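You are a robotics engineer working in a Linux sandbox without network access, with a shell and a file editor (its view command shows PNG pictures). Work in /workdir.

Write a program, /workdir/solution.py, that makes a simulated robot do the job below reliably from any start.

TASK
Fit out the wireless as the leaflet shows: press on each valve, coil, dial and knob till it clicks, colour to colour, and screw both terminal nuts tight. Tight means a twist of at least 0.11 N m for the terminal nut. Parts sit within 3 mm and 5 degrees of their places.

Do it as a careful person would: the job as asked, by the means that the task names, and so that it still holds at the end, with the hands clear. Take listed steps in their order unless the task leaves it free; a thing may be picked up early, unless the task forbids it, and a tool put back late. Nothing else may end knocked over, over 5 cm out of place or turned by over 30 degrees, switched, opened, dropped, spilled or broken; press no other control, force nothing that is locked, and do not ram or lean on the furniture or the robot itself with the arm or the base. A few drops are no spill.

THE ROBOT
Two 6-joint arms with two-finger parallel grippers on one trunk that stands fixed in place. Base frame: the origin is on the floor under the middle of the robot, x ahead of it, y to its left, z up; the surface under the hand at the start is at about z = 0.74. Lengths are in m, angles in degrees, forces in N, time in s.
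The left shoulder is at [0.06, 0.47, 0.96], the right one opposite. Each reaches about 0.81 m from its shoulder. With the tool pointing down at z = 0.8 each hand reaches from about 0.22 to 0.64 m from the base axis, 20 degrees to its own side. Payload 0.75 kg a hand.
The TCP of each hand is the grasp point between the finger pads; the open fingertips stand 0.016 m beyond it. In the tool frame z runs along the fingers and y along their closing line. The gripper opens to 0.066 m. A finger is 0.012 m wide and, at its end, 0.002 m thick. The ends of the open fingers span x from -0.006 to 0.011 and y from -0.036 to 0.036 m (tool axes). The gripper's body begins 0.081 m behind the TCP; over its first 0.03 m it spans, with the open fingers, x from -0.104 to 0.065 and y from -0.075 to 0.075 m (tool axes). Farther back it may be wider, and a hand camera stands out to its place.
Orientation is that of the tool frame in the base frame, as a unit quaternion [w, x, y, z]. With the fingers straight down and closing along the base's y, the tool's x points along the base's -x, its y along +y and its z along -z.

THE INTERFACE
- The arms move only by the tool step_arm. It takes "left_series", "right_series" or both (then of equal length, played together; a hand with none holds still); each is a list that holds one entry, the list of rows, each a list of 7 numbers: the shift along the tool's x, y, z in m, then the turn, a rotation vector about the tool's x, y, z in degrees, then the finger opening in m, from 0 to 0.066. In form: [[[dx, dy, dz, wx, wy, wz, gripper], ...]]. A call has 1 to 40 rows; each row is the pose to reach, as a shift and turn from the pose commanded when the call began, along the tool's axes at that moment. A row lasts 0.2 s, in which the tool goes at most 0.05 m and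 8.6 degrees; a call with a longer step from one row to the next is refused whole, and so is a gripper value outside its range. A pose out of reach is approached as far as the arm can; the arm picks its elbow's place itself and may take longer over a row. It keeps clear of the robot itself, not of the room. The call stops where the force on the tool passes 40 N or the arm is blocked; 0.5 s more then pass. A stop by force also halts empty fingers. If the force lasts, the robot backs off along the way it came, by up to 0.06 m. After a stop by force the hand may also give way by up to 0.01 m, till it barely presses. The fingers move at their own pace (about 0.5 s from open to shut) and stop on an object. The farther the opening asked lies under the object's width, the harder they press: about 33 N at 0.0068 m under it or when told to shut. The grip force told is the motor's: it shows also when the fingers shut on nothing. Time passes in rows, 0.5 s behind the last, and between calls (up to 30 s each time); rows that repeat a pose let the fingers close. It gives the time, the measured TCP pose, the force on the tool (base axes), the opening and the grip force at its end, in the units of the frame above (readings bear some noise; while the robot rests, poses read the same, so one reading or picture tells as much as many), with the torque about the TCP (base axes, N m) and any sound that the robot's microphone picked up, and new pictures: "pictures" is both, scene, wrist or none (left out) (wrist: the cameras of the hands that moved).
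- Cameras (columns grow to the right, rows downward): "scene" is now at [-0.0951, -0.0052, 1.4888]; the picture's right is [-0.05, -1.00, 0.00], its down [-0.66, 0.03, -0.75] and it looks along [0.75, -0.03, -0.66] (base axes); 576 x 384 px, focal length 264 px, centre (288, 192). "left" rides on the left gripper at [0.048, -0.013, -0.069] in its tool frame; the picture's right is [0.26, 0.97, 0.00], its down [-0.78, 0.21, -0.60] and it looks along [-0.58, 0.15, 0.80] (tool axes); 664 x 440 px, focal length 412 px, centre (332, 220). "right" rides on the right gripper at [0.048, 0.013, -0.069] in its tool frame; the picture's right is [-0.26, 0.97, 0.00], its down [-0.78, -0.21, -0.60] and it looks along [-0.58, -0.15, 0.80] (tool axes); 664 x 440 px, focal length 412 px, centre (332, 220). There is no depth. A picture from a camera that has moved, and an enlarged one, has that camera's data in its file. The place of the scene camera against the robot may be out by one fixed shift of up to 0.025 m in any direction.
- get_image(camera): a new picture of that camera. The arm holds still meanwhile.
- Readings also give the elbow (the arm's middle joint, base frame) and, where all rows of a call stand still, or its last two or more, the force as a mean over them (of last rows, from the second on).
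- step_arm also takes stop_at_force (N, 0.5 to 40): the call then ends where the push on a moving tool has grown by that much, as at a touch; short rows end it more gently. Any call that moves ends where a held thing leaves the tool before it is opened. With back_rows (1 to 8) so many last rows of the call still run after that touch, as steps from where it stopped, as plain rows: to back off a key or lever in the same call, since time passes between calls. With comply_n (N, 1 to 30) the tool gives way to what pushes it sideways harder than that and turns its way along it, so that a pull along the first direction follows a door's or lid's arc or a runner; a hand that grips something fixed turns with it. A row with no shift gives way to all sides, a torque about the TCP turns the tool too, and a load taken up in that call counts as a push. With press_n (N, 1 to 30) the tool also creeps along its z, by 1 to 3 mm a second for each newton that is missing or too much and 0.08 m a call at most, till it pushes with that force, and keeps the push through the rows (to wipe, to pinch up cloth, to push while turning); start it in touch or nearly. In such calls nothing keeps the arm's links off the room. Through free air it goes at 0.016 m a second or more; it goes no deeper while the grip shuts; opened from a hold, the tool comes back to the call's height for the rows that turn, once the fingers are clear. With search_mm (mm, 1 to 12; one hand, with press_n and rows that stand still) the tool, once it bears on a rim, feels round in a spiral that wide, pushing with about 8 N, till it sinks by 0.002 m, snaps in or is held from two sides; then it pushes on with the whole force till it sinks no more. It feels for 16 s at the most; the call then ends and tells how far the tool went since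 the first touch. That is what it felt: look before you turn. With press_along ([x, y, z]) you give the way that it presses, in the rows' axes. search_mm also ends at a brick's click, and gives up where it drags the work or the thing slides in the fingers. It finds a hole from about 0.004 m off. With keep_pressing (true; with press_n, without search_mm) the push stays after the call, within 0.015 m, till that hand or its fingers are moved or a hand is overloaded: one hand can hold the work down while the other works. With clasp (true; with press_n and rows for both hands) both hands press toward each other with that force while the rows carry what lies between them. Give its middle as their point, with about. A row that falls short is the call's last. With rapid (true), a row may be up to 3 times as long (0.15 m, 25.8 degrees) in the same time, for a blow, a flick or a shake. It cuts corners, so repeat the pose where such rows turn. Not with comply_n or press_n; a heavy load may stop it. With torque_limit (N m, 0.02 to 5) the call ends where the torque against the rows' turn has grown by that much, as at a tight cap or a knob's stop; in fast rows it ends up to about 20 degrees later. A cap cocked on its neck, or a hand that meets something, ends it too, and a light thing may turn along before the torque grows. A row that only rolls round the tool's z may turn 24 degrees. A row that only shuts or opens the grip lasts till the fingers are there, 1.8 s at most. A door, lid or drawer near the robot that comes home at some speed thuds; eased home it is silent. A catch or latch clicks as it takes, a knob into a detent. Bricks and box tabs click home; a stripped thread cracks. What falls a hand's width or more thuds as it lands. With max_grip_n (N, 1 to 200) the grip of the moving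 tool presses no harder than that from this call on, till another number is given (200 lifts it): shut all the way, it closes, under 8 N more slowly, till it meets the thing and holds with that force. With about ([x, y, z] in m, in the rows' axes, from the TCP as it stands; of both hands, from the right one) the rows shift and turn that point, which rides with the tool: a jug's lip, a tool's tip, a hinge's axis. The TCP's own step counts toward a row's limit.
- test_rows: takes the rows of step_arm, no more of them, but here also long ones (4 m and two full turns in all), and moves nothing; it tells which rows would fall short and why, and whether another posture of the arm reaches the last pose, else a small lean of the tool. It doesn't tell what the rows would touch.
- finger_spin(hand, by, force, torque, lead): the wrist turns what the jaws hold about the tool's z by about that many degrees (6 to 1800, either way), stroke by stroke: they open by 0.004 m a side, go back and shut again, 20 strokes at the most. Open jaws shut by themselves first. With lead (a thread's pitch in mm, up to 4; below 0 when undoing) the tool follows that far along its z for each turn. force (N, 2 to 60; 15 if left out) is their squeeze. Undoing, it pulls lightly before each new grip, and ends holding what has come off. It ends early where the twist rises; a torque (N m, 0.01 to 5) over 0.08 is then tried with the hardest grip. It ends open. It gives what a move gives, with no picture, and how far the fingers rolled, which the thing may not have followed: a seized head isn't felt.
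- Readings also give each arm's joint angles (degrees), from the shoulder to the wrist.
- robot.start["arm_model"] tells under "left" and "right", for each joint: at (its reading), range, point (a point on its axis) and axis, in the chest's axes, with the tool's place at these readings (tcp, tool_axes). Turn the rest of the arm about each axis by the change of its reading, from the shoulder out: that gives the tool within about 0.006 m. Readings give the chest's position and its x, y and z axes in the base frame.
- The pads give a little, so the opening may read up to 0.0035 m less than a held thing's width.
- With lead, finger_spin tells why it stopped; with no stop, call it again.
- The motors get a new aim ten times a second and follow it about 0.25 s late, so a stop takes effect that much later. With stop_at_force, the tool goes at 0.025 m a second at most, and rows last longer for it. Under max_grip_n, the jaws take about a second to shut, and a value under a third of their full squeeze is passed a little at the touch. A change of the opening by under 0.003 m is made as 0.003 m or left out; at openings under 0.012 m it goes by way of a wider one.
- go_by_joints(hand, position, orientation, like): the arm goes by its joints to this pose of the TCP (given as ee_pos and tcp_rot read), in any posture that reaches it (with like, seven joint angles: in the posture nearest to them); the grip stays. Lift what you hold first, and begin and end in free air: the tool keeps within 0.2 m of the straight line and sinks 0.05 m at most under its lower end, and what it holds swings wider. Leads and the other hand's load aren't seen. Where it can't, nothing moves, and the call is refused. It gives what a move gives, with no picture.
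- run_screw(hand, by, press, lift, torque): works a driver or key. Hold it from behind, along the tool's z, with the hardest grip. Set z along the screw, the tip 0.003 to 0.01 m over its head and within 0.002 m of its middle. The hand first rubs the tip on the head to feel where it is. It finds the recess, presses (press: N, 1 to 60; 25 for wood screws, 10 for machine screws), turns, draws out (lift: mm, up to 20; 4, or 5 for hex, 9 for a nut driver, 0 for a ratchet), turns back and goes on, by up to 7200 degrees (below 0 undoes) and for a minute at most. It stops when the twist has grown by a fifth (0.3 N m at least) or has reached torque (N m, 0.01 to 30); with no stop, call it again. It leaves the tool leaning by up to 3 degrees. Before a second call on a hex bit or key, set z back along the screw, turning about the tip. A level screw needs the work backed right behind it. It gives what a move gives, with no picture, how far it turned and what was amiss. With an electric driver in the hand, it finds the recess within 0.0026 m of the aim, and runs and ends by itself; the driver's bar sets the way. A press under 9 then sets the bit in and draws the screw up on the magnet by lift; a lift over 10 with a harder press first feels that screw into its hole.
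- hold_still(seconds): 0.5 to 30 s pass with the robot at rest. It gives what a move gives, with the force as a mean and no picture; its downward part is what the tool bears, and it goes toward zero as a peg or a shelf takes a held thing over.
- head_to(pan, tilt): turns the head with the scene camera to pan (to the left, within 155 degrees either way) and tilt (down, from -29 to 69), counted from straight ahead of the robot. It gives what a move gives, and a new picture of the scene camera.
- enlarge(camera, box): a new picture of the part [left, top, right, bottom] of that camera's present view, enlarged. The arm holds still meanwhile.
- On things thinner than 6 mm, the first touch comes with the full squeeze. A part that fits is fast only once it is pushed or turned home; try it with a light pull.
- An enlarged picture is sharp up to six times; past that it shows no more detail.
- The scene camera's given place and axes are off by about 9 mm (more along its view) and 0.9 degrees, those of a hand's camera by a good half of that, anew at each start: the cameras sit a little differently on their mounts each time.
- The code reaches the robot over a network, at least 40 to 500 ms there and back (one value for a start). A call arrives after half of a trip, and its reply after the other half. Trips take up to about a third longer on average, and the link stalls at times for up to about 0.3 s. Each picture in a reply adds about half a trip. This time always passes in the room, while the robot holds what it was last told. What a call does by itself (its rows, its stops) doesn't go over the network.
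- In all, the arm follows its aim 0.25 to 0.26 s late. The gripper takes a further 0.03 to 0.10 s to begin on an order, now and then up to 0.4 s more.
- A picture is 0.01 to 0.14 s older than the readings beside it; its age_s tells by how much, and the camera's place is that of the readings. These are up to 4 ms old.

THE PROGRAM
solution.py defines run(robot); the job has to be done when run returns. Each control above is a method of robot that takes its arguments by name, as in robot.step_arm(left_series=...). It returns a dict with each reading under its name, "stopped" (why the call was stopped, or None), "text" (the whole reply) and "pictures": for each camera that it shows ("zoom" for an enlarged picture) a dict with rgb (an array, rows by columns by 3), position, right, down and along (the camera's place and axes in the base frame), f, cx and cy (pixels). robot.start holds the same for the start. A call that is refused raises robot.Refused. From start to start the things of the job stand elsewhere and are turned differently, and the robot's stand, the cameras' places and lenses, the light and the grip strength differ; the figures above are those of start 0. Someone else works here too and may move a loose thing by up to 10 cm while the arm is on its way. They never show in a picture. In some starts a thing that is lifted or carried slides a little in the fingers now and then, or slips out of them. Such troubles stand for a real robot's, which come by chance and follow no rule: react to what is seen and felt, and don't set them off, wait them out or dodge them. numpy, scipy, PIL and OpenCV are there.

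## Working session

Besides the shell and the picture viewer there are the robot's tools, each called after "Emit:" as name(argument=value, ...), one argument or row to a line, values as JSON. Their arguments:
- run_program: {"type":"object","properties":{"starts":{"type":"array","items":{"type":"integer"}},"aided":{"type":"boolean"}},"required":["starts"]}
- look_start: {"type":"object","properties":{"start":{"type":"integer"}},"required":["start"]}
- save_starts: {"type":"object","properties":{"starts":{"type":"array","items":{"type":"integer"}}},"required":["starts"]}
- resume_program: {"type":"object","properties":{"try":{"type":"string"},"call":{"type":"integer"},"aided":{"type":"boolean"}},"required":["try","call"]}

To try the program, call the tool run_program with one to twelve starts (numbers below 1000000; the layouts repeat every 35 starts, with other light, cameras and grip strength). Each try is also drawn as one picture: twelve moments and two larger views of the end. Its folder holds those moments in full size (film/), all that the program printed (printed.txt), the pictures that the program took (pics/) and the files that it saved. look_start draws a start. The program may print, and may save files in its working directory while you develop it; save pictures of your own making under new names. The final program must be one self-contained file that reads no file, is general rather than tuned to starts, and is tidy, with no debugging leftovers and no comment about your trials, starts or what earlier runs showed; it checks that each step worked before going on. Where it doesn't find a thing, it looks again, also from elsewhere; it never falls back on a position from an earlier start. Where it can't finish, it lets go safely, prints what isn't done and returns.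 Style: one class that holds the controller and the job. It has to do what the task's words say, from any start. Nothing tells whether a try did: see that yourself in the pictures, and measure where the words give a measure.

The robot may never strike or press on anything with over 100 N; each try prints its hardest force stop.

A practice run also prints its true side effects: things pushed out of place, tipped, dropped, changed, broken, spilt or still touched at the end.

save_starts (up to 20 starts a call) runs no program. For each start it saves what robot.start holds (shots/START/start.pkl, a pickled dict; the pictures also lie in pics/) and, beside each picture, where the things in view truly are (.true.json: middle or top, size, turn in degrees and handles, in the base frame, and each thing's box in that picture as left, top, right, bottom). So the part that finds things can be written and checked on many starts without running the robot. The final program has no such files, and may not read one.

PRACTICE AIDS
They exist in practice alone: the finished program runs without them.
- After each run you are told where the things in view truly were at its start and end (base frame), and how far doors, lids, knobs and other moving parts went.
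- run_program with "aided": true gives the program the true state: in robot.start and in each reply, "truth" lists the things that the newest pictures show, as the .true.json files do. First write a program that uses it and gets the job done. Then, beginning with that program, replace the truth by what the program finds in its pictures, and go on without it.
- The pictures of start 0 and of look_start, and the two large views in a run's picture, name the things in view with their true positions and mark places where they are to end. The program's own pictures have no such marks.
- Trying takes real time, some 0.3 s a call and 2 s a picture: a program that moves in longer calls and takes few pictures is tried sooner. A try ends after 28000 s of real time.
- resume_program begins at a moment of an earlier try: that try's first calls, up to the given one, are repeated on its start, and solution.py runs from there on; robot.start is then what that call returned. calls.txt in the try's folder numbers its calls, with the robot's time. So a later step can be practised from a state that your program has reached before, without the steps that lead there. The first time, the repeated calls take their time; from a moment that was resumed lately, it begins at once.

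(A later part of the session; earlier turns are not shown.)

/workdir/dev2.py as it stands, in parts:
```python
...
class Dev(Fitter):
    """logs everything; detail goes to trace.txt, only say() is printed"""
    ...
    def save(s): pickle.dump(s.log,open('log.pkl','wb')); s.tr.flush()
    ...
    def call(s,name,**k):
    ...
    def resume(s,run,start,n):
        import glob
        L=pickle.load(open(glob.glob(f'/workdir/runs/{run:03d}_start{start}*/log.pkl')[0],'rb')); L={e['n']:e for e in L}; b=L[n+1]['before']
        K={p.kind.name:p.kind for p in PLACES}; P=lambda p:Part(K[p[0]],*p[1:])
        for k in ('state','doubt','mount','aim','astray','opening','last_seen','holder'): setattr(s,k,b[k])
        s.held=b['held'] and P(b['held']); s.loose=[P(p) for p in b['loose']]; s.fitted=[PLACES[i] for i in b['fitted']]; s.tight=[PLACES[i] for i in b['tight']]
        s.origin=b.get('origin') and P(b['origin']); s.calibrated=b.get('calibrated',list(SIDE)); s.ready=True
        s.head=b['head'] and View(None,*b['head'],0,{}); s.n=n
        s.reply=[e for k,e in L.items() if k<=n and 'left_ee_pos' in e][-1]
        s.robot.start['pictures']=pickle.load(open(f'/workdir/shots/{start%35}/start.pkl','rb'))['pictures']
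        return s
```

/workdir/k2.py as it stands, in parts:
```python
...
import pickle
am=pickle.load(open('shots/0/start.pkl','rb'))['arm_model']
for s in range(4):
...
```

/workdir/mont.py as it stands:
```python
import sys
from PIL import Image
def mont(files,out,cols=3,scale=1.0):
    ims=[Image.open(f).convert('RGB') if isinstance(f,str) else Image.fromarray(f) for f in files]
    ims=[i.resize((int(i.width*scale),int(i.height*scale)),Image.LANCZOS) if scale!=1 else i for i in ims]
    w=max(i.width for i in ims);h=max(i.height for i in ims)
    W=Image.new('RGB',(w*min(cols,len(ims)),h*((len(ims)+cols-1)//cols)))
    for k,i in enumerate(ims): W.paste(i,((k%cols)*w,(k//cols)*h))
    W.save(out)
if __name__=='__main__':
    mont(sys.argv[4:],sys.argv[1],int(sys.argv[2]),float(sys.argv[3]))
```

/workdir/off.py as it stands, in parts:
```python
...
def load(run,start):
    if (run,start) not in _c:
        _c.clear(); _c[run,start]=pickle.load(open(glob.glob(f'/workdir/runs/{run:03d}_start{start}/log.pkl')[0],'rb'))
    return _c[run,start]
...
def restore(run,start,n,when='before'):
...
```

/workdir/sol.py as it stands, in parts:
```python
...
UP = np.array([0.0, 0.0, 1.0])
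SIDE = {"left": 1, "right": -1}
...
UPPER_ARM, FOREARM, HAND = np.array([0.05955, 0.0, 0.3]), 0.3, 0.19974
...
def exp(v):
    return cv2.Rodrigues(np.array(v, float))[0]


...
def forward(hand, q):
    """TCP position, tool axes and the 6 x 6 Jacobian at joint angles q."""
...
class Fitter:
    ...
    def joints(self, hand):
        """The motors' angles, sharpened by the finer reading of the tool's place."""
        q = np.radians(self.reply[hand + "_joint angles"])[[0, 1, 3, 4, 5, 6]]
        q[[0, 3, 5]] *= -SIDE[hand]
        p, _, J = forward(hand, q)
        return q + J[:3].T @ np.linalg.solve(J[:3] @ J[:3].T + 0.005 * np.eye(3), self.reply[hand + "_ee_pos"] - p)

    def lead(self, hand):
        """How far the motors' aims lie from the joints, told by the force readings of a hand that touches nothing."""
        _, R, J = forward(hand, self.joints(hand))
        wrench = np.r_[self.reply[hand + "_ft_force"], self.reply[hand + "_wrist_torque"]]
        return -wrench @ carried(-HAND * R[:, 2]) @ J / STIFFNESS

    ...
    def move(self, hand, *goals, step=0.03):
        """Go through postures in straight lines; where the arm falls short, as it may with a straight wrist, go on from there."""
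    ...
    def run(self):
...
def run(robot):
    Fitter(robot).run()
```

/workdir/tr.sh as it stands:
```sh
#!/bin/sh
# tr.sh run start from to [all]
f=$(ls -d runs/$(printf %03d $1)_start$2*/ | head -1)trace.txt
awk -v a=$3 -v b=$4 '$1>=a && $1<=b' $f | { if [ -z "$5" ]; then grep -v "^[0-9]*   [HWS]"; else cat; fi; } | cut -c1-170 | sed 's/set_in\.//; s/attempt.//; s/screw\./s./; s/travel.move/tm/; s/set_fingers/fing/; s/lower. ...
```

View /workdir/v/a.png

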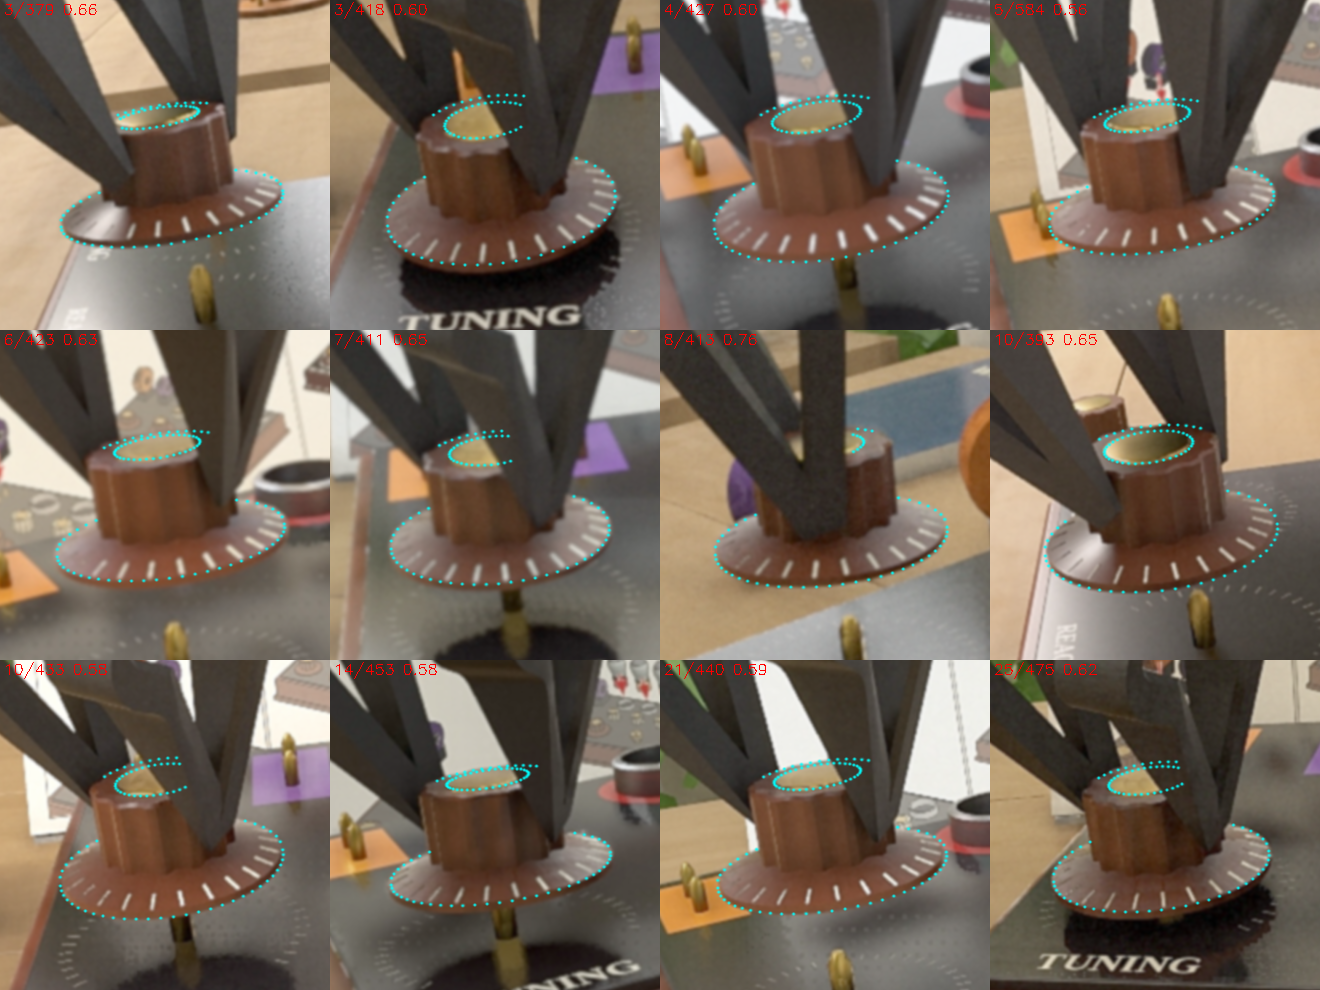

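```bash
cd /workdir; grep -h "MISHAP\|STOP\|heard" runs/030_start{1,10,12,14,21,25}/printed.txt | cut -c1-200; grep -n "SHORT" runs/030_start*/trace.txt | cut -c10-40 | tr '\n' ' '; echo; grep -h -B1 "GONE? True" runs/030_start*/trace.txt; grep -c "GONE? False" runs/030_start*/trace.txt | tr '\n' ' '; grep -h "regrip.close" runs/030_start*/trace.txt | cut -c1-150
```

```text
305 MISHAP Refused row 2 steps farther than a row can; nothing moved
55 MISHAP RuntimeError the terminal nut and its place are not both to be seen
219 MISHAP RuntimeError the terminal nut is no longer where it was
445 MISHAP RuntimeError the dial is not where it was
start1/trace.txt:13:13 SHORT start1/trace.txt:350:303 SHORT start1/trace.txt:352:304 SHORT start1/trace.txt:354:305 SHORT start10/trace.txt:857:675 SHORT start10/trace.txt:859:676 SHORT start12/trace.txt:68:59 SHORT start16/trace.txt:333:292 SHORT start16/trace.txt:335:293 SHORT start25/trace.txt:785:621 SHORT start25/trace.txt:801:630 SHORT start25/trace.txt:803:631 SHORT 
runs/030_start1/trace.txt:6 runs/030_start10/trace.txt:6 runs/030_start12/trace.txt:6 runs/030_start13/trace.txt:0 runs/030_start14/trace.txt:6 runs/030_start16/trace.txt:0 runs/030_start21/trace.txt:6 runs/030_start25/trace.txt:7 runs/030_start29/trace.txt:0 runs/030_start33/trace.txt:0 
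```

```bash
cd /workdir; cat > w2.py <<'EOF'
from off import *
for s,n in ((29,335),(16,296),(12,219)):
    L=load(30,s); print('==',s); 
    import subprocess; print(subprocess.run(f'./tr.sh 30 {s} {n-6} {n} all',shell=True,capture_output=True,text=True).stdout)
    last={}
    for e in L[:n+14]:
        for t in e.get('truth') or []:
            if any(k in t['name'] for k in ('knob','nut')) and t['centre'][2]<.76 and e['n']>n-8:
                key=(t['name'],tuple(t['centre']))
                last.setdefault(key,[]).append(e['n'])
    for k,v in last.items(): print(k,v[0],v[-1])
EOF
python w2.py
```

```text
== 29
330 r prepare.survey.survey_views.park.tm 9 F [9. 1.4 0.7] Tz 0.04 w 0.0173 
330 missing []
330 PLAN 2 knob left lean 42 cost 1 [361.8 111.8 739.6] [564.1 26.7 796.5]
331 l take.inspect.tm 11 F [-3.7 7.3 2.6] Tz -0.07 w 0.066 
333 l take.tm 9 F [-5.1 4.2 5.1] Tz 0.03 w 0.041 
334 l take.move 3 F [-4.4 3.9 5.4] Tz 0.1 w 0.041 
335 S3 knob 0.08 [5.6 2.2 4.9]
335 MISHAP RuntimeError the knob is no longer where it was
335 PREPARE again

('small cream knob', (0.506, -0.252, 0.749)) 328 349
('small cream knob', (0.484, -0.334, 0.749)) 328 349
('small cream knob', (0.461, -0.394, 0.749)) 328 349
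('small cream knob', (0.362, 0.11, 0.749)) 328 332
('small cream knob', (0.346, 0.027, 0.749)) 333 349
== 16
290 r take.inspect.tm 7 F [-6.9 -2.9 3.8] Tz 0.08 w 0.066 
292 r take.tm 8 F [1.3 -1.1 3.8] Tz 0.12 w 0.041 
292 SHORT
293 r take.tm 4 F [1.8 -1.1 3.3] Tz 0.09 w 0.041 
293 SHORT
294 r take.tm 3 F [-5.5 -0.8 5.1] Tz 0.07 w 0.041 
295 r take.move 4 F [-5.4 -2.4 6.9] Tz 0.09 w 0.041 
296 S3 knob 0.04 [3.4 -5.9 4.5]
296 MISHAP RuntimeError the knob is no longer where it was
296 PREPARE again

('small cream knob', (0.479, -0.267, 0.749)) 289 310
('small cream knob', (0.348, -0.304, 0.749)) 289 310
('small cream knob', (0.468, -0.335, 0.749)) 289 291
('small cream knob', (0.436, -0.292, 0.749)) 292 310
== 12
213 l set_down.let_go.fing 3 F [5.5 -8.7 -2.9] Tz 0.03 w 0.0343 
214 l set_down.park.tm 18 F [0.9 0.1 -6.4] Tz -0.04 w 0.0343 
214 PLAN 1 terminal nut right lean 12 cost 0 [380.9 0.8 740. ] [512.3 -153.3 800. ]
215 r take.inspect.tm 14 F [-6.4 -9.5 2.1] Tz -0.05 w 0.066 
217 r take.tm 4 F [-5.4 -5.7 3.2] Tz 0.05 w 0.0411 
218 r take.move 3 F [-6.6 -10.3 3.3] Tz 0.04 w 0.0411 
219 S3 terminal nut 0.01 [5.9 -2.5 1.3]
219 MISHAP RuntimeError the terminal nut is no longer where it was
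219 PREPARE again

('small cream knob', (0.468, -0.281, 0.749)) 212 233
('small cream knob', (0.483, -0.345, 0.749)) 212 233
('small cream knob', (0.386, -0.255, 0.749)) 212 233
('small cream knob', (0.472, 0.226, 0.749)) 212 233
('terminal nut', (0.378, 0.001, 0.748)) 212 216
('terminal nut', (0.3, 0.017, 0.748)) 217 233
```

```bash
cd /workdir; cat > w3.py <<'EOF'
from off import *
import sys
L=load(30,int(sys.argv[1]))
for n in map(int,sys.argv[2:]):
    e=L[n-1]; h='left' if 'left_series' in e['args'] else 'right'
    f=restore(30,int(sys.argv[1]),n+1)
    print(n,e['by'][-6:],h,len(e['args'].get(h+'_series',[[]])[0]),'aim before',np.degrees(e['before']['aim'][h]),'q after',np.degrees(f.joints(h)),[ (k,str(v)[:200]) for k,v in e.items() if 'reach' in k])
EOF
python w3.py 1 300 301 302 303 304 305; ./tr.sh 30 1 296 312; python w3.py 25 620 621 622 630 631 632
```

```text
300 ['park_both', 'park', 'travel', 'move', 'send', 'play'] left 20 aim before [-41.   62.6  46.2   0.6  21.1   1.8] q after [-11.2 -16.1 118.8   3.7  69.3 -11.2] []
301 ['take', 'inspect', 'travel', 'move', 'send', 'play'] right 7 aim before [ 12.1 -16.7 119.3  -5.7  67.6  10.4] q after [ 20.8   7.  135.3   2.   25.2 -18.2] []
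302 ['run', 'attempt', 'fit', 'take', 'inspect', 'picture'] right 0 aim before [ 21.4   7.8 135.9   1.3  24.2 -16.4] q after [ 22.3   9.1 139.5  -1.7   1.6 -16.5] []
303 ['fit', 'take', 'travel', 'move', 'send', 'play'] right 7 aim before [ 21.4   7.8 135.9   1.3  24.2 -16.4] q after [ 22.4   9.2 139.7   2.5   1.  -20.3] [('right hand out of reach, approached as far as the arm can', "row 4 (row 4: the arm can't take that pose from this posture; short by 0.009 m and 4.0 degrees)")]
304 ['fit', 'take', 'travel', 'move', 'send', 'play'] right 4 aim before [ 22.3   9.3 140.   -1.7   1.6 -16.5] q after [ 22.4   9.2 139.7   2.7   0.8 -20.3] [('right hand out of reach, approached as far as the arm can', "row 1 (row 1: the arm can't take that pose from this posture; short by 0.007 m and 4.0 degrees)")]
305 ['fit', 'take', 'travel', 'move', 'send', 'play'] right 4 aim before [ 22.4   9.3 140.2   2.5   1.  -20.3] q after [ 20.3 -11.6 129.6   3.3  31.4 -21.3] [('right hand out of reach, approached as far as the arm can', "row 1 (row 1: the arm can't take that pose from this posture; short by 0.011 m and 4.0 degrees)")]
296 l press.push 4 F [-5.4 5.3 17.4] Tz 0.0 w 0.0241 off [-0. 0.8 1.1] tilt 1.7 snap
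297 l let_go.ease 3 F [-10.3 10.2 -0.5] Tz 0.0 w 0.0241 off [-0. 0.5 1. ] tilt 1.7 
298 l let_go.fing 3 F [-9.3 8.9 0.2] Tz -0.04 w 0.0343 off [-0. -0.4 2.4] tilt 1.6 
298 FITTED knob
299 r park_both.park.tm 14 F [9.3 2.2 1.3] Tz 0.02 w 0.066 
300 l park_both.park.tm 20 F [9.3 -0.9 1.4] Tz -0.04 w 0.0343 
300 PLAN 3 knob right lean 42 cost 2 [429.7 -330.5 738.6] [599.6 -63.7 796.5]
301 r take.inspect.tm 7 F [2.1 -0.2 3.4] Tz -0.02 w 0.066 
303 r take.tm 7 F [2.1 1. 4.9] Tz 0.08 w 0.0411 
303 SHORT
304 r take.tm 4 F [1.7 0.9 3.8] Tz -0.06 w 0.0411 
304 SHORT
305 r take.tm 4 F [0.6 -1. 5.2] Tz -0.09 w 0.0411 
305 SHORT
305 MISHAP Refused row 2 steps farther than a row can; nothing moved
305 PREPARE again
306 r prepare.withdraw.move 12 F [0.7 0.4 -7. ] Tz -0.08 w 0.0411 
307 r prepare.withdraw.park.tm 8 F [0.2 0.3 -6.3] Tz 0.03 w 0.0411 
311 l prepare.survey.survey_views.tm 9 F [-9.3 1.1 -2.5] Tz -0.01 w 0.0343 
620 ['run', 'attempt', 'fit', 'set_in', 'look', 'picture'] right 0 aim before [37.8 60.5 50.8 -4.3  0.3  6. ] q after [37.8 62.  51.2 10.2 -5.3 -7.5] []
621 ['run', 'attempt', 'fit', 'set_in', 'feel', 'play'] right 3 aim before [37.8 60.5 50.8 -4.3  0.3  6. ] q after [37.8 62.  51.2 10.2 -5.3 -7.5] [('right hand out of reach, approached as far as the arm can', "row 3 (row 3: the arm can't take that pose from this posture; short by 0.0 m and 0.0 degrees)")]
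622 ['run', 'attempt', 'fit', 'set_in', 'look', 'picture'] right 0 aim before [37.5 64.2 52.2 10.1 -4.9 -7.5] q after [37.8 62.  51.2 10.2 -5.3 -7.5] []
630 ['park_both', 'park', 'travel', 'move', 'send', 'play'] right 20 aim before [ 38.1  61.9  50.7  24.6  -5.3 -22. ] q after [ 37.8  55.6  50.8  42.4  -0.1 -40.2] [('right hand out of reach, approached as far as the arm can', "row 3 (row 3: the arm can't take that pose from this posture; short by 0.025 m and 1.0 degrees)")]
631 ['park_both', 'park', 'travel', 'move', 'send', 'play'] right 19 aim before [ 38.   57.7  51.5  40.1  -0.4 -38.1] q after [  9.  -18.6 119.    2.6  67.7  10.1] [('right hand out of reach, approached as far as the arm can', "row 1 (row 1: the arm can't take that pose from this posture; short by 0.022 m and 1.0 degrees)")]
632 ['park_both', 'park', 'travel', 'move', 'send', 'play'] right 18 aim before [ 37.8  55.9  51.7  42.4  -0.1 -40.2] q after [26.8 28.9 81.4 -2.5 56.8 28.1] []
```

```bash
cd /workdir; grep -l go_by_joints *.py runs/*/calls.txt 2>/dev/null | head; cat > w4.py <<'EOF'
from off import *
import sys
L=load(30,1)
for n in (303,304,305):
    e=L[n-1]; print(n,np.array(e['args']['right_series'][0])*[1000,1000,1000,1,1,1,1000]); print(e['right_joint angles'],e['text'][:600])
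EOF
python w4.py; for r in 029 030; do for f in runs/${r}_start*/trace.txt; do grep -B1 SHORT $f | grep -v "SHORT\|--" | cut -d' ' -f1-4 | tr '\n' ';'; done; done
```

```text
303 [[-13.   -2.1   0.3   2.8  -4.8  -2.3  41. ]
 [-24.5  -2.2   3.6   4.5 -10.   -3.2  41. ]
 [-34.8  -4.5   7.    5.1 -15.4  -3.2  41. ]
 [-45.3  -4.5  10.5   4.4 -20.7  -2.9  41. ]
 [-55.3  -4.6  14.2   2.6 -25.8  -2.   41. ]
 [-70.3  -6.6  16.1  -0.1 -31.3  -0.8  41. ]
 [-68.4  -5.8  30.3  -1.5 -31.6   0.   41. ]]
[22.3, 9.2, 0.0, 139.6, -1.7, 1.6, -16.5] t: 536.2
left_ee_pos: [0.3511, 0.4247, 1.0015]
left_tcp_rot: [0.075, 0.008, 0.997, 0.017]
left_ft_force: [8.4, -1.9, -0.2]
left_wrist_torque: [-0.11, -0.2, 0.0]
left_gripper_width: 0.0343
left_finger_force: 0.1
left_joint angles: [11.2, -16.2, 0.0, 118.8, -3.7, 69.3, 11.2]
left_elbow: [0.034, 0.475, 1.265]
right_ee_pos: [0.3945, -0.333, 0.817]
right_tcp_rot: [0.257, -0.334, 0.907, 0.009]
right_ft_force: [2.1, 1.0, 4.9]
right_wrist_torque: [-0.15, 0.25, 0.08]
right_gripper_width: 0.0411
right_finger_force: 0.1
right_joint angles: [22.3, 9.2, 0.0, 139.6, -1.7, 1.6, -16.5]
right_elbow: [0.159, -0
304 [[ -5.7   2.4   6.1  -0.4  -4.3   1.3  41. ]
 [-14.3   2.1  12.5  -1.9  -9.5   2.6  41. ]
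 [-28.   -0.6  18.7  -4.2 -15.    4.4  41. ]
 [-22.3   1.8  31.7  -5.4 -15.2   5.4  41. ]]
[22.4, 9.2, 0.0, 139.7, 2.5, 1.0, -20.3] t: 537.1
left_ee_pos: [0.351, 0.4248, 1.0015]
left_tcp_rot: [0.075, 0.008, 0.997, 0.017]
left_ft_force: [7.1, -0.8, -1.2]
left_wrist_torque: [-0.1, -0.22, -0.02]
left_gripper_width: 0.0343
left_finger_force: 0.0
left_joint angles: [11.2, -16.2, 0.0, 118.9, -3.7, 69.3, 11.2]
left_elbow: [0.034, 0.475, 1.265]
right_ee_pos: [0.3947, -0.3316, 0.8172]
right_tcp_rot: [0.26, -0.331, 0.907, 0.011]
right_ft_force: [1.7, 0.9, 3.8]
right_wrist_torque: [-0.05, 0.26, -0.06]
right_gripper_width: 0.0411
right_finger_force: 0.1
right_joint angles: [22.4, 9.2, 0.0, 139.7, 2.5, 1.0, -20.3]
right_elbow: [0.159, 
305 [[ -6.6  -5.4   7.1   0.8  -4.5   1.1  41. ]
 [-13.1   1.3  12.4  -1.9  -9.    2.3  41. ]
 [-26.8  -1.4  18.7  -4.2 -14.5   4.2  41. ]
 [-20.9   1.   31.7  -5.4 -14.8   5.2  41. ]]
[22.4, 9.2, 0.0, 139.7, 2.7, 0.8, -20.3] t: 537.9
left_ee_pos: [0.3509, 0.4248, 1.0015]
left_tcp_rot: [0.075, 0.008, 0.997, 0.017]
left_ft_force: [6.3, -1.4, -1.3]
left_wrist_torque: [-0.12, -0.15, 0.0]
left_gripper_width: 0.0343
left_finger_force: 0.0
left_joint angles: [11.2, -16.2, 0.0, 118.9, -3.7, 69.3, 11.2]
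left_elbow: [0.034, 0.475, 1.265]
right_ee_pos: [0.3951, -0.3317, 0.8173]
right_tcp_rot: [0.261, -0.33, 0.907, 0.012]
right_ft_force: [0.6, -1.0, 5.2]
right_wrist_torque: [-0.07, 0.3, -0.09]
right_gripper_width: 0.0411
right_finger_force: 0.1
right_joint angles: [22.4, 9.2, 0.0, 139.7, 2.7, 0.8, -20.3]
right_elbow: [0.159, 
624 r attempt.take.move 8;136 r attempt.take.move 3;137 r attempt.take.move 2;138 r attempt.take.move 1;139 r attempt.take.move 1;126 l attempt.take.travel.move 10;707 r attempt.set_in 3;157 r attempt.take.nudge 4;161 r attempt.travel.move 19;308 r attempt.take.travel.move 7;485 l attempt.take.inspect.travel.move 20;486 STOP ['travel', 'move',;681 r attempt.take.move 4;682 r attempt.take.move 3;142 l attempt.take.travel.move 10;263 r attempt.take.travel.move 7;13 l attempt.prepare.calibrate.travel.move 9;303 r attempt.take.travel.move 7;304 r attempt.take.travel.move 4;305 r attempt.take.travel.move 4;675 r attempt.take.move 4;676 r attempt.take.move 3;59 l attempt.prepare.withdraw.set_down.travel.move 18;292 r attempt.take.travel.move 8;293 r attempt.take.travel.move 4;621 r attempt.set_in.feel 3;630 r attempt.park_both.park.travel.move 20;631 r attempt.park_both.park.travel.move 19;
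```

```bash
cd /workdir; cat > solution.py <<'EOF'
import sys; sys.path.insert(0,'/workdir')
from dev2 import *
def run(robot):
    s=Dev(robot).resume(30,1,304); h='right'
    print({k:[ (j['at'],j['range']) for j in v['joints']] if isinstance(v,dict) and 'joints' in v else str(v)[:900] for k,v in pickle.load(open('/workdir/shots/1/start.pkl','rb'))['arm_model'].items() if k=='right'})
    print(np.degrees(s.joints(h)))
    def test(tag,rows):
        r=robot.test_rows(right_series=[[list(map(float,x))+[0.041] for x in rows]]); print(tag,r['text'][:260].replace('\n',' | '))
    def about_wrist(wx,wy):
        R=exp(np.radians([wx,wy,0])); return np.r_[R@(HAND*UP)-HAND*UP,wx,wy,0]
    for wy in (-1,-2,-4,-8,4):
        for wx in (0,1,-1,3): test((wx,wy),[about_wrist(wx,wy)])
    q=s.joints(h); g=q+np.radians([0,-1,0,0,-14,0]); p,R,_=forward(h,g)
    like=np.degrees(g)[[0,1,1,2,3,4,5]]*[-SIDE[h],1,0,1,-SIDE[h],1,-SIDE[h]]
    x,y,z,w=Rotation.from_matrix(R).as_quat()
    t0=s.reply['t']; r=s.call('go_by_joints',hand=h,position=p.tolist(),orientation=[w,x,y,z],like=like.tolist())
    print(np.degrees(g),np.degrees(s.joints(h)),r['t']-t0,r['stopped'],np.degrees(s.lead(h)),r['text'][-300:])
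    s.save()
EOF
```

```text
(no output)
```

Emit:
resume_program(
  try="030_start1",
  call=304,
)

```text
start 1: the program ran to its end; ended at 471 s after 21 calls; force stops 5, the hardest at 86 N; side effects: none; picture: runs/031_start1/film.png
truly, at the start (base frame, m): valve wireless middle [0.598, -0.036, 0.776], turned -106.0 degrees; red valve middle [0.597, -0.34, 0.784], turned -91.0 degrees; yellow valve middle [0.707, -0.282, 0.784], turned -97.0 degrees; green valve middle [0.561, -0.282, 0.784], turned -82.0 degrees; blue valve middle [0.673, -0.376, 0.784], turned -70.0 degrees; orange coil middle [0.677, 0.222, 0.777], turned -114.0 degrees; purple coil middle [0.628, 0.284, 0.77], turned -109.0 degrees; large brown dial middle [0.554, 0.212, 0.752], turned -93.0 degrees; large brown dial middle [0.499, 0.342, 0.752], turned -93.0 degrees; small cream knob middle [0.369, -0.211, 0.749], turned -99.0 degrees; small cream knob middle [0.414, -0.273, 0.749], turned -82.0 degrees; small cream knob middle [0.429, -0.328, 0.749], turned -79.0 degrees; small cream knob middle [0.338, 0.189, 0.749], turned -98.0 degrees; terminal nut middle [0.379, 0.144, 0.748], turned -103.0 degrees; terminal nut middle [0.375, 0.245, 0.748], turned -78.0 degrees
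truly, at the end (base frame, m): valve wireless middle [0.597, -0.037, 0.776], turned -105.0 degrees; red valve middle [0.597, -0.34, 0.784], turned -91.0 degrees; yellow valve middle [0.707, -0.282, 0.784], turned -97.0 degrees; green valve middle [0.561, -0.282, 0.784], turned -82.0 degrees; blue valve middle [0.673, -0.376, 0.784], turned -70.0 degrees; orange coil middle [0.677, 0.222, 0.777], turned -114.0 degrees; purple coil middle [0.628, 0.284, 0.77], turned -109.0 degrees; large brown dial middle [0.554, 0.212, 0.752], turned -93.0 degrees; large brown dial middle [0.499, 0.342, 0.752], turned -93.0 degrees; small cream knob middle [0.369, -0.211, 0.749], turned -99.0 degrees; small cream knob middle [0.414, -0.273, 0.749], turned -82.0 degrees; small cream knob middle [0.429, -0.328, 0.749], turned -79.0 degrees; small cream knob middle [0.628, -0.022, 0.809], turned 67.0 degrees; terminal nut middle [0.379, 0.144, 0.748], turned -103.0 degrees; terminal nut middle [0.524, -0.078, 0.809], turned -25.0 degrees
rees; no clear posture reaches the last pose from here)
(1, -2) right hand would fall short: row 1 (row 1: the arm would meet the robot's body; short by 0.008 m and 2.0 degrees; no clear posture reaches the last pose from here)
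(-1, -2) right hand would fall short: row 1 (row 1: the arm would meet the robot's body; short by 0.008 m and 2.0 degrees; no clear posture reaches the last pose from here)
(3, -2) right hand would fall short: row 1 (row 1: the arm would meet the robot's body; short by 0.013 m and 4.0 degrees; no clear posture reaches the last pose from here)
(0, -4) right hand would fall short: row 1 (row 1: the arm would meet the robot's body; short by 0.014 m and 4.0 degrees; no clear posture reaches the last pose from here)
(1, -4) right hand would fall short: row 1 (row 1: the arm would meet the robot's body; short by 0.014 m and 4.0 degrees; no clear posture reaches the last pose from here)
(-1, -4) right hand would fall short: row 1 (row 1: the arm would meet the robot's body; short by 0.014 m and 4.0 degrees; no clear posture reaches the last pose from here)
(3, -4) right hand would fall short: row 1 (row 1: the arm would meet the robot's body; short by 0.017 m and 5.0 degrees; no clear posture reaches the last pose from here)
(0, -8) right hand would fall short: row 1 (row 1: the arm would meet the robot's body; short by 0.028 m and 8.0 degrees; no clear posture reaches the last pose from here)
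(1, -8) right hand would fall short: row 1 (row 1: the arm would meet the robot's body; short by 0.028 m and 8.0 degrees; no clear posture reaches the last pose from here)
(-1, -8) right hand would fall short: row 1 (row 1: the arm would meet the robot's body; short by 0.028 m and 8.0 degrees; no clear posture reaches the last pose from here)
(3, -8) right hand would fall short: row 1 (row 1: the arm would meet the robot's body; short by 0.03 m and 9.0 degrees; no clear posture reaches the last pose from here)
(0, 4) every row is in reach
(1, 4) every row is in reach
(-1, 4) every row is in reach
(3, 4) every row is in reach
[  9.8 -17.7 119.1   0.7  55.8  13.2] [ 10.  -16.9 120.1   0.7  55.7  13.5] -74.09999999999997 None [-0.  -0.5 -0.5 -0.2  0.  -0. ] .0411
right_finger_force: 0.0
right_joint angles: [10.0, -16.9, 0.0, 120.1, 0.7, 55.7, 13.5]
right_elbow: [0.0298, -0.4751, 1.2638]
chest position: [-0.0001, 0.0001, 0.96]
chest axes: [[1.0, 0.0, 0.0], [0.0, 1.0, 0.0], [0.0, 0.0, 1.0]]
head pan, tilt: [0.0, 47.9]
stops so far: 5, the hardest at 86 N
```

```bash
cd /workdir; head -c 2500 runs/031_start1/printed.txt; echo; sed -n '296,312p' runs/031_start1/calls.txt | cut -c1-220; sed -i "s/_start{start}\*\/log.pkl/_start{start}\/log.pkl/" dev2.py; sed -i 's/_start$2\*\//_start$2\//' tr.sh; python - <<'EOF'
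import pickle
m=pickle.load(open('/workdir/shots/1/start.pkl','rb'))['arm_model']['right']
print([(j['at'],j['range']) for j in (m['joints'] if isinstance(m,dict) else m)])
EOF
```

```text
{'right': "{'at': [51.55, 14.53, 0.0, 83.4, -0.08, 82.93, 51.28], 'range': [[-175.0, 175.0], [-104.0, 70.0], [0.0, 0.0], [2.0, 178.0], [-175.0, 175.0], [-105.0, 126.0], [-175.0, 175.0]], 'point': [[0.06, -0.47, -0.0481], [0.06, -0.47, 0.0], [0.06, -0.47, 0.0], [0.1427, -0.3659, 0.2755], [0.2658, -0.2108, 0.2479], [0.3274, -0.1332, 0.2341], [0.3266, -0.1345, 0.1293]], 'axis': [[0.0, 0.0, 1.0], [-0.7831, 0.6218, 0.0], [0.0, 0.0, 0.0], [-0.7831, 0.6218, 0.0], [0.6159, 0.7757, -0.138], [-0.7833, 0.6217, -0.0014], [-0.0083, -0.0127, -0.9999]], 'slides': [False, False, False, False, False, False, False], 'tcp': [0.3259, -0.1357, 0.0343], 'tool_axes': [[-1.0, -0.0041, 0.0075], [-0.0042, 0.9999, -0.0126], [-0.0075, -0.0126, -0.9999]]}"}
[  9.8 -16.7 119.1   0.7  69.8  13.2]
(0, -1) right hand would fall short: row 1 (row 1: the arm would meet the robot's body; short by 0.003 m and 1.0 degrees; no clear posture reaches the last pose from here)
(1, -1) right hand would fall short: row 1 (row 1: the arm would meet the robot's body; short by 0.005 m and 1.0 degrees; no clear posture reaches the last pose from here)
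(-1, -1) right hand would fall short: row 1 (row 1: the arm would meet the robot's body; short by 0.005 m and 1.0 degrees; no clear posture reaches the last pose from here)
(3, -1) right hand would fall short: row 1 (row 1: the arm would meet the robot's body; short by 0.011 m and 3.0 degrees; no clear posture reaches the last pose from here)
(0, -2) right hand would fall short: row 1 (row 1: the arm would meet the robot's body; short by 0.007 m and 2.0 degrees; no clear posture reaches the last pose from here)
(1, -2) right hand would fall short: row 1 (row 1: the arm would meet the robot's body; short by 0.008 m and 2.0 degrees; no clear posture reaches the last pose from here)
(-1, -2) right hand would fall short: row 1 (row 1: the arm would meet the robot's body; short by 0.008 m and 2.0 degrees; no clear posture reaches the last pose from here)
(3, -2) right hand would fall short: row 1 (row 1: the arm would meet the robot's body; short by 0.013 m and 4.0 degrees; no clear posture reaches the last pose from here)
(0, -4) right hand would fall short: row 1 (row 1: the arm would meet the robot's body; short by 0.014 m and 4.0 degrees; no clear posture reaches the last pose from here)
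(1, -4) right hand would fall short: row 1 (row 1: the arm would meet the robot's body; short by 0.014 m and 4.0 degrees; no clear posture reaches the last pose from here)
(
296 452.9 s step_arm
297 454.1 s step_arm
298 455.5 s step_arm
299 456.4 s step_arm
300 461.1 s step_arm
301 463.3 s step_arm
302 463.4 s get_image
303 464.6 s step_arm
304 465.4 s step_arm
305 465.6 s test_rows
306 465.7 s test_rows
307 465.9 s test_rows
308 466.0 s test_rows
309 466.1 s test_rows
310 466.2 s test_rows
311 466.4 s test_rows
312 466.5 s test_rowsTraceback (most recent call last):
  File "<stdin>", line 3, in <module>
KeyError: 'joints'
```

```bash
cd /workdir; cat > solution.py <<'EOF'
import sys; sys.path.insert(0,'/workdir')
from dev2 import *
def run(robot):
    s=Dev(robot); h='right'
    def test(rows):
        r=robot.test_rows(right_series=[[list(map(float,x))+[0.041] for x in rows]]); t=r['text']
        return 'ok' if 'every row' in t else t[t.find('(row')+1:].replace('the arm ','').replace('short by ','')[:150]
    def about_wrist(wx,wy):
        R=exp(np.radians([wx,wy,0])); return np.r_[R@(HAND*UP)-HAND*UP,wx,wy,0]
    for q in ([22.3,9.2,139.6,-1.7,2.5,-16.5],[22.3,9.2,125,-1.7,2.5,0],[22,30,90,0,2.5,0]):
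        try: s.move(h,np.radians(q))
        except Exception as e: print('move',e)
        print('AT',np.degrees(s.joints(h)),s.reply['right_ee_pos'])
        for wx,wy in ((0,-1),(0,-2),(0,-4),(0,-8),(1,-3),(-1,-3),(1,-8),(-1,-8),(3,-8)): print('  ',wx,wy,test([about_wrist(wx,wy)]))
        g=s.joints(h)+np.radians([0,-1,0,0,-14,0]); p,R,_=forward(h,g)
        like=np.degrees(g)[[0,1,1,2,3,4,5]]*[-SIDE[h],1,0,1,-SIDE[h],1,-SIDE[h]]
        x,y,z,w=Rotation.from_matrix(R).as_quat()
        try:
            t0=s.reply['t']; r=s.call('go_by_joints',hand=h,position=p.tolist(),orientation=[w,x,y,z],like=like.tolist())
            print('GO',np.degrees(g),np.degrees(s.joints(h)),'%.1f'%(r['t']-t0),r['stopped'],np.degrees(s.lead(h)))
            s.aim[h]=s.joints(h)+s.lead(h)
        except robot.Refused as e: print('refused',e)
    s.save()
EOF
```

```text
(no output)
```

Emit:
run_program(
  starts=[1],
)

```text
start 1: the program ran to its end; ended at 13 s after 33 calls; force stops 0; side effects: none; picture: runs/032_start1/film.png
truly, at the start (base frame, m): valve wireless middle [0.598, -0.036, 0.776], turned -106.0 degrees; red valve middle [0.597, -0.34, 0.784], turned -91.0 degrees; yellow valve middle [0.707, -0.282, 0.784], turned -97.0 degrees; green valve middle [0.561, -0.282, 0.784], turned -82.0 degrees; blue valve middle [0.673, -0.376, 0.784], turned -70.0 degrees; orange coil middle [0.677, 0.222, 0.777], turned -114.0 degrees; purple coil middle [0.628, 0.284, 0.77], turned -109.0 degrees; large brown dial middle [0.554, 0.212, 0.752], turned -93.0 degrees; large brown dial middle [0.499, 0.342, 0.752], turned -93.0 degrees; small cream knob middle [0.369, -0.211, 0.749], turned -99.0 degrees; small cream knob middle [0.414, -0.273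, 0.749], turned -82.0 degrees; small cream knob middle [0.429, -0.328, 0.749], turned -79.0 degrees; small cream knob middle [0.338, 0.189, 0.749], turned -98.0 degrees; terminal nut middle [0.379, 0.144, 0.748], turned -103.0 degrees; terminal nut middle [0.375, 0.245, 0.748], turned -78.0 degrees
truly, at the end (base frame, m): valve wireless middle [0.598, -0.036, 0.776], turned -106.0 degrees; red valve middle [0.597, -0.34, 0.784], turned -91.0 degrees; yellow valve middle [0.707, -0.282, 0.784], turned -97.0 degrees; green valve middle [0.561, -0.282, 0.784], turned -82.0 degrees; blue valve middle [0.673, -0.376, 0.784], turned -70.0 degrees; orange coil middle [0.677, 0.222, 0.777], turned -114.0 degrees; purple coil middle [0.628, 0.284, 0.77], turned -109.0 degrees; large brown dial middle [0.554, 0.212, 0.752], turned -93.0 degrees; large brown dial middle [0.499, 0.342, 0.752], turned -93.0 degrees; small cream knob middle [0.369, -0.211, 0.749], turned -99.0 degrees; small cream knob middle [0.414, -0.273, 0.749], turned -82.0 degrees; small cream knob middle [0.429, -0.328, 0.749], turned -79.0 degrees; small cream knob middle [0.338, 0.189, 0.749], turned -98.0 degrees; terminal nut middle [0.379, 0.144, 0.748], turned -103.0 degrees; terminal nut middle [0.375, 0.245, 0.748], turned -78.0 degrees; leaflet middle [0.864, -0.03, 0.873], turned -90.0 degrees
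AT [ 22.2   8.9 139.6  -1.1   3.1 -17.1] [0.391, -0.335, 0.8161]
   0 -1 ok
   0 -2 ok
   0 -4 row 1: can't take that pose from this posture; 0.009 m and 3.0 degrees; another posture of reaches the last pose)
   0 -8 row 1: can't take that pose from this posture; 0.023 m and 7.0 degrees; another posture of reaches the last pose)
   1 -3 ok
   -1 -3 row 1: can't take that pose from this posture; 0.008 m and 2.0 degrees; another posture of reaches the last pose)
   1 -8 row 1: can't take that pose from this posture; 0.022 m and 6.0 degrees; another posture of reaches the last pose)
   -1 -8 row 1: can't take that pose from this posture; 0.024 m and 7.0 degrees; another posture of reaches the last pose)
   3 -8 ok
GO [ 22.2   7.9 139.6  -1.1 -10.9 -17.1] [ 22.3   8.9 139.8  -0.5 -10.4 -17.7] 2.2 None [-0.1 -0.4 -0.  -0.1 -0.2 -0. ]
AT [ 22.2   9.3 125.1   0.3   2.2  -2.3] [0.4846, -0.2964, 0.8916]
   0 -1 ok
   0 -2 ok
   0 -4 ok
   0 -8 ok
   1 -3 row 1: can't take that pose from this posture; 0.005 m and 2.0 degrees; another posture of reaches the last pose)
   -1 -3 row 1: can't take that pose from this posture; 0.007 m and 2.0 degrees; another posture of reaches the last pose)
   1 -8 ok
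   -1 -8 ok
   3 -8 row 1: can't take that pose from this posture; 0.023 m and 7.0 degrees; another posture of reaches the last pose)
GO [ 22.2   8.3 125.1   0.3 -11.8  -2.3] [ 22.3   9.2 125.1   1.  -10.9  -2.8] 2.2 None [-0.1 -0.3  0.2 -0.1 -0.2 -0. ]
AT [22.1 30.2 90.4  1.1  2.  -1.4] [0.6427, -0.2338, 0.929]
   0 -1 ok
   0 -2 ok
   0 -4 ok
   0 -8 ok
   1 -3 row 1: can't take that pose from this posture; 0.005 m and 2.0 degrees; another posture of reaches the last pose)
   -1 -3 row 1: can't take that pose from this posture; 0.007 m and 2.0 degrees; another posture of reaches the last pose)
   1 -8 ok
   -1 -8 ok
   3 -8 row 1: can't take that pose from this posture; 0.025 m and 7.0 degrees; another posture of reaches the last pose)
GO [ 22.1  29.2  90.4   1.1 -12.   -1.4] [ 22.   30.2  90.7   0.1 -11.8  -0.3] 2.3 None [-0.2 -0.   0.4 -0.1 -0.2 -0. ]
```

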